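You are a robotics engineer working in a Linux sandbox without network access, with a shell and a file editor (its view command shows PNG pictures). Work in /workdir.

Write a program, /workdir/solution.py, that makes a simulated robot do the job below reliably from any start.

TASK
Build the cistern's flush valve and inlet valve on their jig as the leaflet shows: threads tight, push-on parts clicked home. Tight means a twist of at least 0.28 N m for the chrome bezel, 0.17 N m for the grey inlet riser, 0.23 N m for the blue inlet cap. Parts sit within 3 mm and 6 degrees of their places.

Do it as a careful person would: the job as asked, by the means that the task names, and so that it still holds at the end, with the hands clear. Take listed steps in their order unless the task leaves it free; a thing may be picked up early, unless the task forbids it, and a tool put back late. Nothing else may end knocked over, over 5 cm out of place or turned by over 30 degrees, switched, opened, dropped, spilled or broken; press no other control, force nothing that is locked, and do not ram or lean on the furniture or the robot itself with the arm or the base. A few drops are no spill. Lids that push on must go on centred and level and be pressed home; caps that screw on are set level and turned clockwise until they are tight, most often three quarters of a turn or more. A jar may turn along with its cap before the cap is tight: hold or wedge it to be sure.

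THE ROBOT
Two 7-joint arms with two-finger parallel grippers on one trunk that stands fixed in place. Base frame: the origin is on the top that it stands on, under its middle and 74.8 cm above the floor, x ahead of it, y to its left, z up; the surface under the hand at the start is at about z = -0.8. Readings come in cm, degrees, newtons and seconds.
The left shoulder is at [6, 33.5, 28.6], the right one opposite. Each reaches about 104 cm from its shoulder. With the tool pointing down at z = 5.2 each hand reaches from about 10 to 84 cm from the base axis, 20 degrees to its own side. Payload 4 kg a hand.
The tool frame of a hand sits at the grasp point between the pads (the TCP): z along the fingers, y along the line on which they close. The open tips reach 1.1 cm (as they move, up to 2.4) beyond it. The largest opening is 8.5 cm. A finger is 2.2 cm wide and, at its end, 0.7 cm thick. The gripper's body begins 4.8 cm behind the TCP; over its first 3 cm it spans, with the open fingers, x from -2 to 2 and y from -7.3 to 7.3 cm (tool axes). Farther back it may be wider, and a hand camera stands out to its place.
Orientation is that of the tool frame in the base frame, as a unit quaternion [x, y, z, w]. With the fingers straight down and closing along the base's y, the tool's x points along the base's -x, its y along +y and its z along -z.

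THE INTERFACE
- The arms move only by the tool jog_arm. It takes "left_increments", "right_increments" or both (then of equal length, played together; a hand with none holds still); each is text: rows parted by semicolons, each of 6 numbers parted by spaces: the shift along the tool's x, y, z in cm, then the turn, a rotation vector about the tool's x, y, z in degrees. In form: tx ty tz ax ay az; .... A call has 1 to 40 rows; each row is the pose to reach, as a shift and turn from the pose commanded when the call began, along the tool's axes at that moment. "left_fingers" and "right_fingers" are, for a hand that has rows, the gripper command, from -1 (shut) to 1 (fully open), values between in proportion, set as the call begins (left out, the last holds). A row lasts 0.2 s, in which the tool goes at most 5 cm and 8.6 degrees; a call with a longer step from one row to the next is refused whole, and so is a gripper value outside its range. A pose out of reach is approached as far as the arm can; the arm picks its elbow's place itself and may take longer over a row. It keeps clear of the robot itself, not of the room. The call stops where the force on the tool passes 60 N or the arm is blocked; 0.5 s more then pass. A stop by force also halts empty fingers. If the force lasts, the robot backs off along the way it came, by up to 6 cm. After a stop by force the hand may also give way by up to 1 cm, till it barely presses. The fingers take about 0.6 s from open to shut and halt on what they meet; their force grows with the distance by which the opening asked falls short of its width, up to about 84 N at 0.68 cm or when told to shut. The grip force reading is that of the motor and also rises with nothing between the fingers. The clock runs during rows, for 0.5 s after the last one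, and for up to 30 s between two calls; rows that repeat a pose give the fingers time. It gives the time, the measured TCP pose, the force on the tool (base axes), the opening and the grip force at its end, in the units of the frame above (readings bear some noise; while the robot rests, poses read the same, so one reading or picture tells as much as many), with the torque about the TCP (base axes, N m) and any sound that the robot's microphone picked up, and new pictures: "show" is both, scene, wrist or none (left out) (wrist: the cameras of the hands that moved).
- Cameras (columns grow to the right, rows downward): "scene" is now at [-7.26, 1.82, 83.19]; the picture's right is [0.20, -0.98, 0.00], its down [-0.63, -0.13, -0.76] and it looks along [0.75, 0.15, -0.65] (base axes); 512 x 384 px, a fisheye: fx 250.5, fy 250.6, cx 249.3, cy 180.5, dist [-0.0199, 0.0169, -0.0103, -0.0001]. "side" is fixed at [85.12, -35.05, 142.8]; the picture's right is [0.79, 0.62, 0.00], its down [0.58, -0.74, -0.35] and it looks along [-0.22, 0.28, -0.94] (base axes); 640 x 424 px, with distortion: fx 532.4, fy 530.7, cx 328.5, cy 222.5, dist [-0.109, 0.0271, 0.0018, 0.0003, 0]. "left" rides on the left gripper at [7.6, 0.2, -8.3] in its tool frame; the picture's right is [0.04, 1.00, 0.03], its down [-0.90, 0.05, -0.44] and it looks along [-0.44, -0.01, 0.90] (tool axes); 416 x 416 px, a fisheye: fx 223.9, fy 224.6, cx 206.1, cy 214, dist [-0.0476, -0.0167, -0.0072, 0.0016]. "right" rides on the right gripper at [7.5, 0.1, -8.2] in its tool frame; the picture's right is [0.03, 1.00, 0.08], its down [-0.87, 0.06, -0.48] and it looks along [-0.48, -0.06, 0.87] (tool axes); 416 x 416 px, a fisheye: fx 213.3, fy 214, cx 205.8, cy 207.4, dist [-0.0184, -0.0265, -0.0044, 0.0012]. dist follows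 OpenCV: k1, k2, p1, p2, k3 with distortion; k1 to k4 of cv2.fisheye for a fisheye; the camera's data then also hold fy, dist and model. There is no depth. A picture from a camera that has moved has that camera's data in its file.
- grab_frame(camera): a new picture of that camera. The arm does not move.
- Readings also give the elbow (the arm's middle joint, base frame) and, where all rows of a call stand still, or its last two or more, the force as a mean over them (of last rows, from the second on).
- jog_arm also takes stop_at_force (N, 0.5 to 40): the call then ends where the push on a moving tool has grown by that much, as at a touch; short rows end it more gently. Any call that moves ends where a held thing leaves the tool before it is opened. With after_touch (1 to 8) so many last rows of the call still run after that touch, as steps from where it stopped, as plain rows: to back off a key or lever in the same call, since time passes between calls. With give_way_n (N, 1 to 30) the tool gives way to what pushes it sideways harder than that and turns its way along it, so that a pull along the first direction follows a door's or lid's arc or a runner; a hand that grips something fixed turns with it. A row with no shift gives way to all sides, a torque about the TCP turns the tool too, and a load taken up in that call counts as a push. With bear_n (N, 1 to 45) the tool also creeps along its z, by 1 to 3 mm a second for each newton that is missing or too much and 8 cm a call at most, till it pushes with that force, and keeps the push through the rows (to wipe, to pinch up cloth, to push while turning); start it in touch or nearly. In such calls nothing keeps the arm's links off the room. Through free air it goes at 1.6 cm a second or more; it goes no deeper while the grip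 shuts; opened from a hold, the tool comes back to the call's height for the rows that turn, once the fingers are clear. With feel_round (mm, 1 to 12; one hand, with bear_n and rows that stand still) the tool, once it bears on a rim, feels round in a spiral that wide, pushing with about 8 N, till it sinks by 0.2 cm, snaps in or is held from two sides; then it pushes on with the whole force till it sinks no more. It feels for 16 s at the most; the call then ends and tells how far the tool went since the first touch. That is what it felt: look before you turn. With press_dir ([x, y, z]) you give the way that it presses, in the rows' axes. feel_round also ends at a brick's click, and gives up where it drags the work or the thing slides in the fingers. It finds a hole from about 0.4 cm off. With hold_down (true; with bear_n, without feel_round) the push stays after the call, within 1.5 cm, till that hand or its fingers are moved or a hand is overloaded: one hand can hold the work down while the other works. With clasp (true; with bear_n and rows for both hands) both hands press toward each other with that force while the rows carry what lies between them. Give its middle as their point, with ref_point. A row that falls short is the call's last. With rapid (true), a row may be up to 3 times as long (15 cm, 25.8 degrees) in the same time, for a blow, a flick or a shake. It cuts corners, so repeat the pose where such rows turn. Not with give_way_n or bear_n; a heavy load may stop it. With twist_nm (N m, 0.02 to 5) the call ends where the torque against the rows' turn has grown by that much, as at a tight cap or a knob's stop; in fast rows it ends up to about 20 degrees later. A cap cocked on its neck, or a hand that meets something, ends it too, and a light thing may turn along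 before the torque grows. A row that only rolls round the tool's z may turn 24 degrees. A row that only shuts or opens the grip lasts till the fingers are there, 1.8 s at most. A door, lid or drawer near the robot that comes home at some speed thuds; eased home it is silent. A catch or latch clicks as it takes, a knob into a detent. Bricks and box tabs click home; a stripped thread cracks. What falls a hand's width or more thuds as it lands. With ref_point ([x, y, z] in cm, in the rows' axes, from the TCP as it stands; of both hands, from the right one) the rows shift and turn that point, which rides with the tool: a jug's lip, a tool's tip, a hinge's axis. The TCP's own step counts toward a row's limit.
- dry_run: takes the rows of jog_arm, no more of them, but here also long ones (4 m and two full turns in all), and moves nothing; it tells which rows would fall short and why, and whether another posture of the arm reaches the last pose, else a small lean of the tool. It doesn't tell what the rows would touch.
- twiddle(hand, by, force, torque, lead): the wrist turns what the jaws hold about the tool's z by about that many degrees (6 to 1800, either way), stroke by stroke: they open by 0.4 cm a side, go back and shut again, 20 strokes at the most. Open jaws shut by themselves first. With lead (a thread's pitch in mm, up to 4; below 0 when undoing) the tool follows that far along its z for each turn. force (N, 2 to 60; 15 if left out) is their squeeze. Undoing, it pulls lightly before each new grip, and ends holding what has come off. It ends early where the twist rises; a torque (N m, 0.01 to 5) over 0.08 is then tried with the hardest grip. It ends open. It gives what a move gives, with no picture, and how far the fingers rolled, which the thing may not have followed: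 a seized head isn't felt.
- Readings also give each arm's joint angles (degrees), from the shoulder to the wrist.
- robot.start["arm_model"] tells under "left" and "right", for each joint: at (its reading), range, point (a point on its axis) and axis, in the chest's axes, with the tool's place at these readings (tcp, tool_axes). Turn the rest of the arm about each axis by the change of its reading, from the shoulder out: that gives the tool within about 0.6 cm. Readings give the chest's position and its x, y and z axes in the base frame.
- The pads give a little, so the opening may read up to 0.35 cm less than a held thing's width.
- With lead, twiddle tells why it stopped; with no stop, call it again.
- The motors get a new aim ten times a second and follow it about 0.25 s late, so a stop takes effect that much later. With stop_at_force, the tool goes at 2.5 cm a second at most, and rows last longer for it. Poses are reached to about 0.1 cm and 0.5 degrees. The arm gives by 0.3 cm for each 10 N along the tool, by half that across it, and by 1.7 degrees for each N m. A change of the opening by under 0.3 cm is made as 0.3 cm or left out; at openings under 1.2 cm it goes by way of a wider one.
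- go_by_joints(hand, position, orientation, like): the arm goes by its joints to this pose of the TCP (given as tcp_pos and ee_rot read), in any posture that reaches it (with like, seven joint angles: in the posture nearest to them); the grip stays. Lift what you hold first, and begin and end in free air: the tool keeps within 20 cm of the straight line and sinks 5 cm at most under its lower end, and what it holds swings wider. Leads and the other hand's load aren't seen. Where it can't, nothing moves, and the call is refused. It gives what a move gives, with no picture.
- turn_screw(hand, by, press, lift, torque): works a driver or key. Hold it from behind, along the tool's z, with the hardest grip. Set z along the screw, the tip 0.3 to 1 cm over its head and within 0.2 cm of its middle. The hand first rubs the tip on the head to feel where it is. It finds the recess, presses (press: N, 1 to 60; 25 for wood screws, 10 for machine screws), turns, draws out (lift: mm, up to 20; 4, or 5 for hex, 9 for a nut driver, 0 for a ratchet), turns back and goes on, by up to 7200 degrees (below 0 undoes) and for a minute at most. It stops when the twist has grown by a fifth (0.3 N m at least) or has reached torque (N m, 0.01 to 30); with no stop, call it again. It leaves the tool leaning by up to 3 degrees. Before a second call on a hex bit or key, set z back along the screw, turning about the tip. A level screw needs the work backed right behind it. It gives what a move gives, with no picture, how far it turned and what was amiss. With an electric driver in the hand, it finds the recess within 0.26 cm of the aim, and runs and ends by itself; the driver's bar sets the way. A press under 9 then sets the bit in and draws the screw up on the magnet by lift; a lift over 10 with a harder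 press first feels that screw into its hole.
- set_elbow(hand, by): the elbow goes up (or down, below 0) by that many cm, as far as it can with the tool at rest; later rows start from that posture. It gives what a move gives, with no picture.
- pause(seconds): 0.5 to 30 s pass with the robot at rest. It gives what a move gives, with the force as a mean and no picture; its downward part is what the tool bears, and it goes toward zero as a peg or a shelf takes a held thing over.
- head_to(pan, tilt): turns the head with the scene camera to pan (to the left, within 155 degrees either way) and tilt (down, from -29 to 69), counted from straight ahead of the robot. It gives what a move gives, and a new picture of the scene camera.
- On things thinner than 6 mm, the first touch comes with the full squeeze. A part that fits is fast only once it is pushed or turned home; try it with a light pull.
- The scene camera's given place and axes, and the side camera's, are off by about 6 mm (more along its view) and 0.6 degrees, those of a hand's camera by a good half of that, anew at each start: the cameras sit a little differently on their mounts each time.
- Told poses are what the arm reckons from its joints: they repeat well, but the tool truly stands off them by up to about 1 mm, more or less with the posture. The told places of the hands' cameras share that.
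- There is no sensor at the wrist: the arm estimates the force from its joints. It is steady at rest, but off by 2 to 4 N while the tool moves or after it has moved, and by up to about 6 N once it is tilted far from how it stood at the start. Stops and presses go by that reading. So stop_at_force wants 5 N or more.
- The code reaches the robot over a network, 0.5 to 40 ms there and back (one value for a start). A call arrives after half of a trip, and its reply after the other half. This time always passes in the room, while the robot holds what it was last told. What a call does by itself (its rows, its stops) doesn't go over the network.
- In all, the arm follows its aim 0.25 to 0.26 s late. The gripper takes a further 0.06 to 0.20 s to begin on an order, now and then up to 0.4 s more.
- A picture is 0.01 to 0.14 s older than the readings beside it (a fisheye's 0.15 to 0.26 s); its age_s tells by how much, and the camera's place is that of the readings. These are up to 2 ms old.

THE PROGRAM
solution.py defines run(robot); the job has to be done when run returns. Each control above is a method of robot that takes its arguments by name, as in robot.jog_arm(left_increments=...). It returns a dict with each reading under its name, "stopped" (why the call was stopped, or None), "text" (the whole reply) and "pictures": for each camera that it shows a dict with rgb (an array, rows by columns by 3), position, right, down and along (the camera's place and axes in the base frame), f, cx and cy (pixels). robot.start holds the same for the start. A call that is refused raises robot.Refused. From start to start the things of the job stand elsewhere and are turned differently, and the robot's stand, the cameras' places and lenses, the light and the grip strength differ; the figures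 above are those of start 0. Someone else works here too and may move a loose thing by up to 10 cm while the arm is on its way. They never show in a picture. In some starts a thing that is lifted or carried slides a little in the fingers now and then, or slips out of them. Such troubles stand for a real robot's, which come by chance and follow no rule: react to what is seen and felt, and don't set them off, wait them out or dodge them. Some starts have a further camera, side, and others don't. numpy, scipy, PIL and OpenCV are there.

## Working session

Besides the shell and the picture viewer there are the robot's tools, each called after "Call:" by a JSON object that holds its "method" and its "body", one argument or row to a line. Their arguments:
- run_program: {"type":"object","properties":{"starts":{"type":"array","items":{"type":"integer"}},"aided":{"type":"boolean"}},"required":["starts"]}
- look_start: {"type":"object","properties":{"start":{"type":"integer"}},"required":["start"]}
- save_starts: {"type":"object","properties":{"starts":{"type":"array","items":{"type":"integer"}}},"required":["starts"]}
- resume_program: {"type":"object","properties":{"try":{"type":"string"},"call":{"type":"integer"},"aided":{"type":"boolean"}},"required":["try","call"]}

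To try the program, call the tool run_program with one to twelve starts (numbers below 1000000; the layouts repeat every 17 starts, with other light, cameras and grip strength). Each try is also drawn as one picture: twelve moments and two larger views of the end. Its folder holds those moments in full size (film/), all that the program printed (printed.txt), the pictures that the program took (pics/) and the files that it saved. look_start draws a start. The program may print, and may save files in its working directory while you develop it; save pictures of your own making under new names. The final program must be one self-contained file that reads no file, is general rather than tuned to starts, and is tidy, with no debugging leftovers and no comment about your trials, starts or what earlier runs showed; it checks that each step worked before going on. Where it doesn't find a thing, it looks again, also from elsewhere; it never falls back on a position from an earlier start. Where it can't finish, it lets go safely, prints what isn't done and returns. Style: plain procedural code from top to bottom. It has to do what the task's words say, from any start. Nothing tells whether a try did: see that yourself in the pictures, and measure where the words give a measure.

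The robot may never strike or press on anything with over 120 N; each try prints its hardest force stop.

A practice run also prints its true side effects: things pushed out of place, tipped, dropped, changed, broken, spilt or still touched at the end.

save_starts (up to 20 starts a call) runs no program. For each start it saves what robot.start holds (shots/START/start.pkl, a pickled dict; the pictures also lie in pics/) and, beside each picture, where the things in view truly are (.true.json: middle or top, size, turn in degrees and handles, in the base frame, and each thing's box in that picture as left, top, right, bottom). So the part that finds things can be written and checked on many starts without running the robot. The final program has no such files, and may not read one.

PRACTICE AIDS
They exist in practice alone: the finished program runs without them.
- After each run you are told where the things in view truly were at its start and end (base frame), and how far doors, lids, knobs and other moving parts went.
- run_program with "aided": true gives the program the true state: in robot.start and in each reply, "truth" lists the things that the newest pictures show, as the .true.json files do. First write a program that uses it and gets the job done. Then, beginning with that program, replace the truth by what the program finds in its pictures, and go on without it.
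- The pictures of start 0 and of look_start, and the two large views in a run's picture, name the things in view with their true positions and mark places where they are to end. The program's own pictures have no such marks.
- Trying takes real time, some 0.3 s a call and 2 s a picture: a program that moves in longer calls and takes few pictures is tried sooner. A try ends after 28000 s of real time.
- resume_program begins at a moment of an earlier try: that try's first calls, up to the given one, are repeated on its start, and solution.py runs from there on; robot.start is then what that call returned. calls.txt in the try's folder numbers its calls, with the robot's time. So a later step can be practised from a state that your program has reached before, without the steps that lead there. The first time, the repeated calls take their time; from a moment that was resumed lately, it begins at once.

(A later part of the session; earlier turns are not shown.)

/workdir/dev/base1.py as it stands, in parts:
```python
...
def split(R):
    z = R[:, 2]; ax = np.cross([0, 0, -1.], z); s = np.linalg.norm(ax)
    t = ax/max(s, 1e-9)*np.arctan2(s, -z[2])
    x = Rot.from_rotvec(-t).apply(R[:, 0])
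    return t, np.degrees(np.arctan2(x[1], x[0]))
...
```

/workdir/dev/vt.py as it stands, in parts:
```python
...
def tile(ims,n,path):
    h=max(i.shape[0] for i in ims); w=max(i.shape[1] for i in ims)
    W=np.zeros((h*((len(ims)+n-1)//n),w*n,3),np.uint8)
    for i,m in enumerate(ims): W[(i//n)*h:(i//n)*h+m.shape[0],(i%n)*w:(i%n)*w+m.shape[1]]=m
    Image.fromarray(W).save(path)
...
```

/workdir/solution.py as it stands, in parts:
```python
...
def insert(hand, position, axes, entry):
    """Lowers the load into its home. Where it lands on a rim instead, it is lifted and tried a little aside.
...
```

Call:
{"method": "run_program", "body": {
  "starts": [1093,1094,1095,1096,1097,1098,1099]
}}

```text
start 1093: the program ran to its end; ended at 2002 s after 1397 calls; force stops 0; side effects: none; picture: runs/076_start1093/film.png
truly, at the start (base frame, cm): black base gasket middle [66.5, 0.9, -0.1]; red flush seal middle [54.0, -24.7, -0.1]; white overflow tube middle [71.5, -18.0, 4.6], turned -35.0 degrees; blue float middle [84.0, -4.0, 1.2], turned -142.0 degrees; green centre button middle [34.0, -19.8, 1.9], turned 64.0 degrees; black float cup middle [18.6, -0.5, 1.4], turned 173.0 degrees; yellow inlet filter middle [19.8, 5.4, 1.1], turned 122.0 degrees; orange diaphragm middle [4.5, -9.6, -0.1], turned 178.0 degrees; grey valve seat middle [81.6, -14.4, 1.6], turned -111.0 degrees; white valve tower middle [55.1, 4.8, 2.3], turned 108.0 degrees; chrome bezel middle [62.1, -16.5, 0.6], turned -64.0 degrees; teal ring button middle [44.6, 2.2, 0.2], turned 173.0 degrees; grey inlet riser middle [21.5, -19.1, 7.9], turned 169.0 degrees; blue inlet cap middle [34.2, -0.6, 1.1], turned 37.0 degrees; leaflet middle [43.1, -39.6, 13.8],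 turned 174.0 degrees
truly, at the end (base frame, cm): black base gasket middle [49.4, -13.7, 3.2]; red flush seal middle [49.4, -13.7, 4.9]; white overflow tube middle [49.5, -13.6, 8.8], turned -29.0 degrees; blue float middle [49.5, -13.6, 7.4], turned -74.0 degrees; green centre button middle [49.4, -13.7, 16.2], turned 139.0 degrees; black float cup middle [40.3, -12.0, 9.7], turned -47.0 degrees; orange diaphragm middle [40.3, -12.0, 15.7], turned 129.0 degrees; grey valve seat middle [49.4, -13.7, 2.9], turned -163.0 degrees; white valve tower middle [49.4, -13.7, 10.2], turned 149.0 degrees; chrome bezel middle [49.4, -13.7, 15.8], turned 161.0 degrees; teal ring button middle [49.4, -13.7, 17.0], turned 163.0 degrees; grey inlet riser middle [40.3, -11.9, 7.9], turned 139.0 degrees; blue inlet cap middle [40.3, -11.9, 14.9], turned 130.0 degrees
The gasket is in place.
The seat is in place.
The seal is in place.
The tube is in place.
At the float: the float slipped out of the fingers.
At the float: the float slipped out of the fingers.
At the float: the fingers do not hold the float.
The float is in place.
The tower is in place.
The bezel is tight: it has borne 0.71 N m.
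The bezel is in place.
The ring is in place.
The button is in place.
The riser is tight: it has borne 0.45 N m.
The riser is in place.
The cup is in place.
The filter is in place.
The diaphragm is in place.
The cap is tight: it has borne 0.51 N m.
The cap is in place.

start 1094: the program ran to its end; ended at 1718 s after 1228 calls; force stops 0; side effects: none; picture: runs/076_start1094/film.png
truly, at the start (base frame, cm): black base gasket middle [30.5, -24.6, 0.1]; red flush seal middle [48.7, -15.7, 0.1]; white overflow tube middle [39.6, 29.1, 4.9], turned 25.0 degrees; blue float middle [31.8, 36.6, 1.5], turned 28.0 degrees; green centre button middle [34.8, 18.7, 0.7], turned 108.0 degrees; black float cup middle [34.5, 3.6, 1.7], turned 63.0 degrees; yellow inlet filter middle [57.6, -39.3, 1.3], turned 114.0 degrees; orange diaphragm middle [16.3, 13.9, 0.1], turned 20.0 degrees; grey valve seat middle [25.3, -15.8, 1.9], turned -73.0 degrees; white valve tower middle [12.3, -7.7, 2.6], turned 125.0 degrees; chrome bezel middle [61.2, -29.2, 0.8], turned -149.0 degrees; teal ring button middle [20.7, 23.8, 0.4], turned 45.0 degrees; grey inlet riser middle [52.6, -28.8, 8.3], turned -75.0 degrees; blue inlet cap middle [44.4, -33.6, 1.3], turned -70.0 degrees; leaflet middle [62.6, -1.8, 12.5], turned -67.0 degrees
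truly, at the end (base frame, cm): black base gasket middle [35.6, -5.9, 3.5]; red flush seal middle [35.8, -5.9, 5.2]; white overflow tube middle [35.7, -5.9, 9.2], turned -26.0 degrees; blue float middle [35.7, -5.8, 7.8], turned -28.0 degrees; green centre button middle [35.7, -5.8, 16.8], turned 18.0 degrees; black float cup middle [38.0, -15.1, 10.1], turned -31.0 degrees; yellow inlet filter middle [38.0, -15.1, 14.7], turned -101.0 degrees; orange diaphragm middle [38.1, -15.0, 16.2], turned -1.0 degrees; grey valve seat middle [35.6, -5.9, 3.2], turned -48.0 degrees; white valve tower middle [35.7, -5.9, 10.6], turned -76.0 degrees; chrome bezel middle [35.7, -5.9, 16.3], turned 136.0 degrees; teal ring button middle [35.7, -5.9, 17.6], turned 9.0 degrees; grey inlet riser middle [38.1, -15.1, 8.3], turned 24.0 degrees; blue inlet cap middle [38.1, -15.1, 15.5], turned -135.0 degrees
The gasket is in place.
The seat is in place.
The seal is in place.
The tube is in place.
The float is in place.
The tower is in place.
The bezel is tight: it has borne 0.74 N m.
The bezel is in place.
The ring is in place.
The button is in place.
The riser is tight: it has borne 0.62 N m.
The riser is in place.
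The cup is in place.
The filter is in place.
The diaphragm is in place.
The cap is tight: it has borne 0.52 N m.
The cap is in place.

start 1095: the program ran to its end; ended at 2337 s after 1554 calls; force stops 0; side effects: none; picture: runs/076_start1095/film.png
truly, at the start (base frame, cm): black base gasket middle [37.8, -21.1, 0.1]; red flush seal middle [58.4, 14.9, 0.1]; white overflow tube middle [23.6, -7.3, 4.7], turned -5.0 degrees; blue float middle [28.3, 28.3, 1.4], turned -5.0 degrees; green centre button middle [61.5, -0.2, 2.1], turned 109.0 degrees; black float cup middle [59.5, -10.0, 1.6], turned 84.0 degrees; yellow inlet filter middle [78.7, 25.9, 1.3], turned 1.0 degrees; orange diaphragm middle [82.4, -3.7, 0.1], turned 27.0 degrees; grey valve seat middle [42.6, 5.8, 1.8], turned 150.0 degrees; white valve tower middle [26.9, 6.5, 2.5], turned 168.0 degrees; chrome bezel middle [9.3, -11.0, 0.8], turned 171.0 degrees; teal ring button middle [72.5, -2.1, 0.4], turned -124.0 degrees; grey inlet riser middle [76.5, 19.9, 7.9], turned 5.0 degrees; blue inlet cap middle [88.2, 34.1, 1.3], turned -154.0 degrees; leaflet middle [53.7, 35.6, 12.5], turned 5.0 degrees
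truly, at the end (base frame, cm): black base gasket middle [51.0, 7.3, 3.3]; red flush seal middle [51.1, 7.3, 5.0]; white overflow tube middle [51.0, 7.2, 8.8], turned 38.0 degrees; blue float middle [51.0, 7.2, 7.4], turned 52.0 degrees; green centre button middle [51.0, 7.3, 16.1], turned 178.0 degrees; black float cup middle [60.1, 8.1, 9.6], turned 94.0 degrees; yellow inlet filter middle [60.1, 8.1, 14.1], turned -53.0 degrees; orange diaphragm middle [60.0, 8.1, 15.5], turned -146.0 degrees; grey valve seat middle [51.0, 7.3, 3.1], turned 161.0 degrees; white valve tower middle [51.1, 7.3, 10.1], turned 144.0 degrees; chrome bezel middle [51.1, 7.3, 15.6], turned 92.0 degrees; teal ring button middle [51.1, 7.3, 16.8], turned -48.0 degrees; grey inlet riser middle [60.0, 8.1, 7.9], turned 138.0 degrees; blue inlet cap middle [60.0, 8.1, 14.8], turned 165.0 degrees
The gasket is in place.
The seat is in place.
The seal is in place.
The tube is in place.
The float is in place.
The tower is in place.
The bezel is tight: it has borne 0.61 N m.
The bezel is in place.
The ring is in place.
The button is in place.
At the riser: it is not tight yet.
The riser is tight: it has borne 0.33 N m.
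The riser is in place.
The cup is in place.
The filter is in place.
The diaphragm is in place.
The cap is tight: it has borne 0.32 N m.
The cap is in place.

start 1096: the program ran to its end; ended at 1919 s after 1365 calls; force stops 0; side effects: none; picture: runs/076_start1096/film.png
truly, at the start (base frame, cm): black base gasket middle [55.9, -11.6, -0.1]; red flush seal middle [43.3, -14.5, -0.1]; white overflow tube middle [14.5, -10.5, 4.5], turned 115.0 degrees; blue float middle [27.8, 16.9, 1.2], turned -158.0 degrees; green centre button middle [59.0, 9.8, 1.9], turned -89.0 degrees; black float cup middle [65.3, 14.0, 1.4], turned -139.0 degrees; yellow inlet filter middle [78.2, -3.3, 1.1], turned -149.0 degrees; orange diaphragm middle [81.2, -7.9, -0.1], turned -127.0 degrees; grey valve seat middle [62.9, -8.6, 1.6], turned -167.0 degrees; white valve tower middle [21.4, -14.1, 2.3], turned 163.0 degrees; chrome bezel middle [11.8, -3.0, 0.5], turned 50.0 degrees; teal ring button middle [73.0, -4.8, 0.2], turned -135.0 degrees; grey inlet riser middle [80.2, 11.4, 7.7], turned -1.0 degrees; blue inlet cap middle [70.4, 6.1, 1.1], turned 7.0 degrees; leaflet middle [57.5, 29.7, 13.7], turned 0.0 degrees
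truly, at the end (base frame, cm): black base gasket middle [53.7, 1.1, 3.1]; red flush seal middle [53.7, 1.1, 4.8]; white overflow tube middle [53.7, 1.1, 8.6], turned 100.0 degrees; blue float middle [53.8, 1.2, 7.2], turned 121.0 degrees; green centre button middle [53.7, 1.1, 15.9], turned -116.0 degrees; black float cup middle [62.7, 1.1, 9.4], turned -10.0 degrees; yellow inlet filter middle [62.7, 1.1, 13.9], turned -64.0 degrees; orange diaphragm middle [62.7, 1.0, 15.3], turned 31.0 degrees; grey valve seat middle [53.7, 1.1, 2.9], turned 142.0 degrees; white valve tower middle [53.7, 1.1, 9.9], turned 132.0 degrees; chrome bezel middle [53.7, 1.1, 15.4], turned 26.0 degrees; teal ring button middle [53.7, 1.1, 16.6], turned 115.0 degrees; grey inlet riser middle [62.7, 1.0, 7.7], turned -110.0 degrees; blue inlet cap middle [62.7, 1.0, 14.6], turned -174.0 degrees
The gasket is in place.
The seat is in place.
The seal is in place.
The tube is in place.
The float is in place.
The tower is in place.
The bezel is tight: it has borne 0.65 N m.
The bezel is in place.
The ring is in place.
The button is in place.
The riser is tight: it has borne 0.45 N m.
The riser is in place.
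At the cup: the cup is not where it was.
The cup is in place.
The filter is in place.
The diaphragm is in place.
The cap is tight: it has borne 0.67 N m.
The cap is in place.

start 1097: the program ran to its end; ended at 1633 s after 1196 calls; force stops 0; side effects: none; picture: runs/076_start1097/film.png
truly, at the start (base frame, cm): black base gasket middle [42.8, -1.5, -0.1]; red flush seal middle [41.7, 5.8, -0.1]; white overflow tube middle [37.3, -12.0, 5.2], turned -125.0 degrees; blue float middle [53.3, 28.8, 1.2], turned -18.0 degrees; green centre button middle [50.1, -7.8, 1.9], turned -56.0 degrees; black float cup middle [18.7, -5.2, 1.4], turned 19.0 degrees; yellow inlet filter middle [26.8, -30.3, 1.1], turned -153.0 degrees; orange diaphragm middle [21.2, -22.3, -0.1], turned -15.0 degrees; grey valve seat middle [23.4, 5.0, 1.6], turned 13.0 degrees; white valve tower middle [22.2, 30.7, 2.3], turned -128.0 degrees; chrome bezel middle [39.4, 16.2, 0.5], turned 146.0 degrees; teal ring button middle [32.2, -22.3, 0.2], turned -166.0 degrees; grey inlet riser middle [42.9, -27.8, 7.7], turned -94.0 degrees; blue inlet cap middle [25.9, -10.9, 1.1], turned -148.0 degrees; leaflet middle [63.5, -10.8, 12.2], turned -92.0 degrees
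truly, at the end (base frame, cm): black base gasket middle [34.4, -0.6, 3.1]; red flush seal middle [34.3, -0.8, 4.7]; white overflow tube middle [34.4, -0.7, 8.6], turned -159.0 degrees; blue float middle [34.3, -0.7, 7.2], turned -69.0 degrees; green centre button middle [34.3, -0.5, 15.8], turned -54.0 degrees; black float cup middle [33.8, -9.7, 9.4], turned 29.0 degrees; yellow inlet filter middle [33.7, -9.7, 13.8], turned -147.0 degrees; orange diaphragm middle [33.7, -9.6, 15.3], turned -16.0 degrees; grey valve seat middle [34.4, -0.6, 2.8], turned 3.0 degrees; white valve tower middle [34.4, -0.6, 9.9], turned 109.0 degrees; chrome bezel middle [34.4, -0.6, 15.3], turned -44.0 degrees; teal ring button middle [34.4, -0.6, 16.6], turned -151.0 degrees; grey inlet riser middle [33.7, -9.7, 7.7], turned -120.0 degrees; blue inlet cap middle [33.7, -9.7, 14.6], turned -114.0 degrees
The gasket is in place.
The seat is in place.
The seal is in place.
The tube is in place.
The float is in place.
The tower is in place.
The bezel is tight: it has borne 0.76 N m.
The bezel is in place.
The ring is in place.
The button is in place.
The riser is tight: it has borne 0.44 N m.
The riser is in place.
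The cup is in place.
The filter is in place.
The diaphragm is in place.
The cap is tight: it has borne 0.46 N m.
The cap is in place.

start 1098: the program ran to its end; ended at 1965 s after 1352 calls; force stops 0; side effects: none; picture: runs/076_start1098/film.png
truly, at the start (base frame, cm): black base gasket middle [50.8, 13.3, 0.1]; red flush seal middle [74.4, -24.2, 0.1]; white overflow tube middle [73.2, -2.1, 4.6], turned -117.0 degrees; blue float middle [95.6, -5.5, 1.4], turned -162.0 degrees; green centre button middle [76.2, 20.8, 2.0], turned 68.0 degrees; black float cup middle [49.0, -15.0, 1.6], turned -62.0 degrees; yellow inlet filter middle [24.7, -19.3, 1.3], turned -84.0 degrees; orange diaphragm middle [45.4, 5.4, 0.1], turned -67.0 degrees; grey valve seat middle [32.7, 8.4, 1.8], turned 22.0 degrees; white valve tower middle [82.1, -4.6, 2.4], turned -52.0 degrees; chrome bezel middle [16.7, -26.0, 0.7], turned -96.0 degrees; teal ring button middle [61.0, -8.0, 0.4], turned 43.0 degrees; grey inlet riser middle [24.1, -13.8, 7.7], turned 180.0 degrees; blue inlet cap middle [36.6, -10.9, 1.3], turned 44.0 degrees; leaflet middle [46.3, -31.5, 13.6], turned 180.0 degrees
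truly, at the end (base frame, cm): black base gasket middle [50.5, -3.5, 3.2]; red flush seal middle [50.7, -3.5, 4.9]; white overflow tube middle [50.6, -3.4, 8.6], turned -156.0 degrees; blue float middle [50.6, -3.4, 7.3], turned -4.0 degrees; green centre button middle [50.6, -3.4, 15.7], turned -138.0 degrees; black float cup middle [41.8, -3.4, 9.4], turned 18.0 degrees; yellow inlet filter middle [41.7, -3.4, 13.7], turned 176.0 degrees; orange diaphragm middle [41.7, -3.4, 15.1], turned -136.0 degrees; grey valve seat middle [50.6, -3.5, 3.0], turned 7.0 degrees; white valve tower middle [50.6, -3.4, 9.9], turned -136.0 degrees; chrome bezel middle [50.6, -3.4, 15.2], turned 20.0 degrees; teal ring button middle [50.6, -3.4, 16.4], turned 36.0 degrees; grey inlet riser middle [41.7, -3.4, 7.7], turned 173.0 degrees; blue inlet cap middle [41.7, -3.4, 14.4], turned -73.0 degrees
The gasket is in place.
The seat is in place.
The seal is in place.
The tube is in place.
The float is in place.
The tower is in place.
The bezel is tight: it has borne 0.91 N m.
The bezel is in place.
At the ring: the fingers do not hold the ring.
The ring is in place.
The button is in place.
The riser is tight: it has borne 0.45 N m.
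The riser is in place.
The cup is in place.
The filter is in place.
The diaphragm is in place.
The cap is tight: it has borne 0.58 N m.
The cap is in place.

start 1099: the program ran to its end; ended at 1861 s after 1332 calls; force stops 0; side effects: none; picture: runs/076_start1099/film.png
truly, at the start (base frame, cm): black base gasket middle [23.3, -0.5, 0.3]; red flush seal middle [22.0, 10.8, 0.3]; white overflow tube middle [26.2, 13.7, 5.1], turned 81.0 degrees; blue float middle [45.2, -3.6, 1.7], turned -7.0 degrees; green centre button middle [42.6, -16.7, 2.4], turned 177.0 degrees; black float cup middle [21.9, -9.5, 1.9], turned 153.0 degrees; yellow inlet filter middle [36.7, -9.0, 2.3], turned 103.0 degrees; orange diaphragm middle [36.5, -49.0, 0.3], turned 114.0 degrees; grey valve seat middle [14.8, -19.9, 2.1], turned -72.0 degrees; white valve tower middle [22.8, 28.3, 2.8], turned 42.0 degrees; chrome bezel middle [37.4, 25.5, 1.0], turned -140.0 degrees; teal ring button middle [24.3, -24.7, 0.6], turned -50.0 degrees; grey inlet riser middle [40.8, -33.0, 8.5], turned -96.0 degrees; blue inlet cap middle [29.2, -28.6, 1.5], turned 132.0 degrees; leaflet middle [60.0, -11.5, 12.3], turned -89.0 degrees
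truly, at the end (base frame, cm): black base gasket middle [33.1, -5.5, 3.7]; red flush seal middle [33.3, -5.5, 5.4]; white overflow tube middle [33.1, -5.5, 9.4], turned 56.0 degrees; blue float middle [33.1, -5.5, 8.0], turned -13.0 degrees; green centre button middle [33.1, -5.5, 17.0], turned 169.0 degrees; black float cup middle [32.2, -15.0, 10.3], turned -127.0 degrees; yellow inlet filter middle [32.1, -15.0, 14.9], turned 88.0 degrees; orange diaphragm middle [32.1, -15.0, 16.4], turned -132.0 degrees; grey valve seat middle [33.2, -5.5, 3.4], turned -67.0 degrees; white valve tower middle [33.1, -5.5, 10.8], turned -101.0 degrees; chrome bezel middle [33.1, -5.5, 16.5], turned -80.0 degrees; teal ring button middle [33.1, -5.5, 17.8], turned -60.0 degrees; grey inlet riser middle [32.2, -15.0, 8.5], turned 100.0 degrees; blue inlet cap middle [32.2, -15.0, 15.7], turned 175.0 degrees
The gasket is in place.
The seat is in place.
The seal is in place.
The tube is in place.
The float is in place.
The tower is in place.
At the bezel: the bezel is not where it was.
The bezel is tight: it has borne 1.00 N m.
The bezel is in place.
The ring is in place.
The button is in place.
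The riser is tight: it has borne 0.66 N m.
The riser is in place.
The cup is in place.
The filter is in place.
The diaphragm is in place.
The cap is tight: it has borne 0.64 N m.
The cap is in place.
```

```bash
cd /workdir/dev; cmp ../solution.py ../runs/076_start1099/solution.py && echo same; cat ../runs/07[56]_*/printed.txt | grep -c "slipped out"; grep -l "slipped out" ../runs/07[56]_*/printed.txt | wc -l; cat ../runs/07[56]_*/printed.txt | grep -c "do not hold"; for n in bezel riser cap; do cat ../runs/07[56]_*/printed.txt | grep "The $n is tight" | sort | head -1; done; python3 - <<'E'
import glob,cv2,sys
sys.path.insert(0,'.')
from vt import tile
ims=[]
for run in ('076_start1093','076_start1095'):
    for f in sorted(glob.glob('../runs/%s/pics/*.png'%run),key=lambda f:int(f.split('/')[-1].split('_')[0]))[-14:]:
        m=cv2.imread(f)[130:330,110:310,::-1].copy(); cv2.putText(m,run[-4:]+' '+f.split('/')[-1][:4],(2,12),0,0.42,(255,0,255),1); ims.append(m)
tile(ims,7,'/tmp/t.png')
E
```

```text
same
10
5
3
The bezel is tight: it has borne 0.57 N m.
The riser is tight: it has borne 0.33 N m.
The cap is tight: it has borne 0.32 N m.
```

View /tmp/t.png

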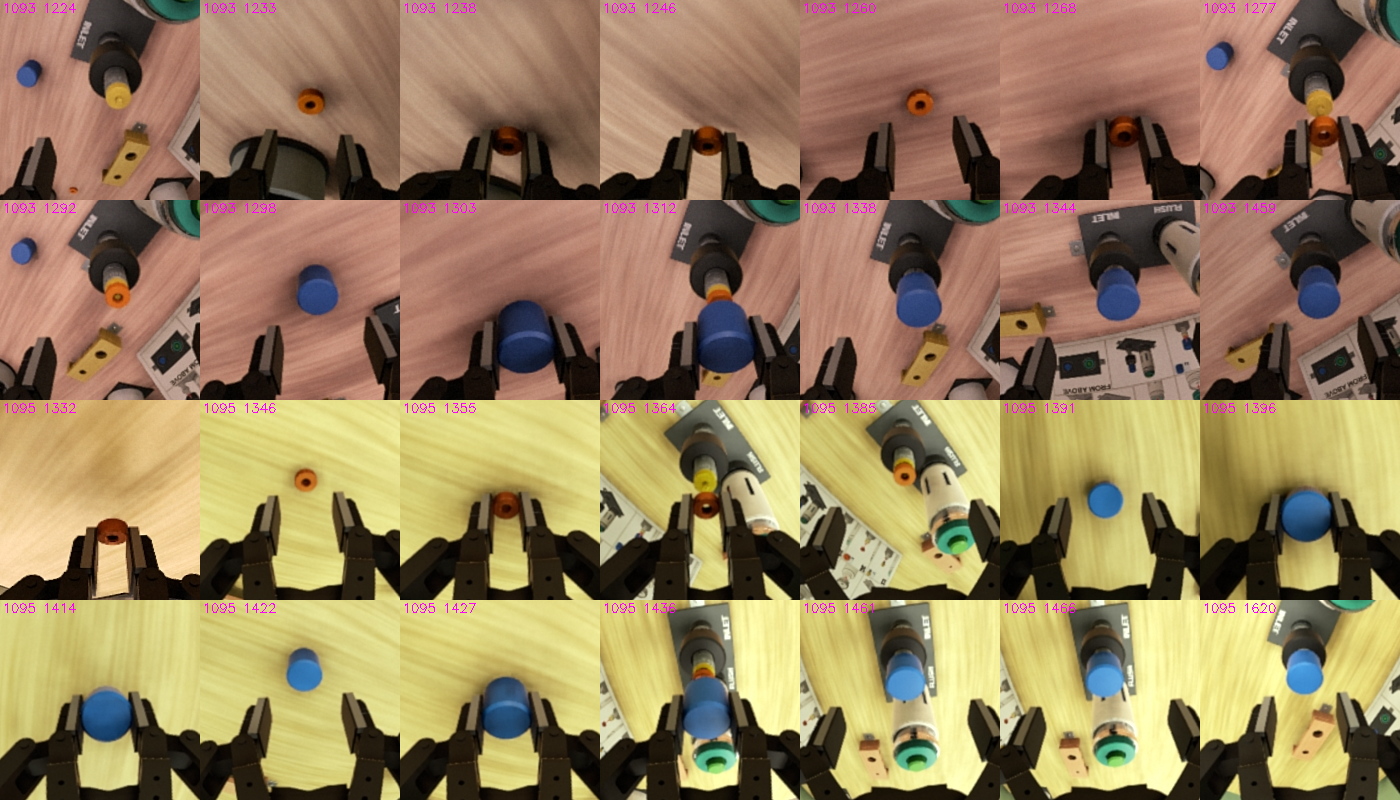

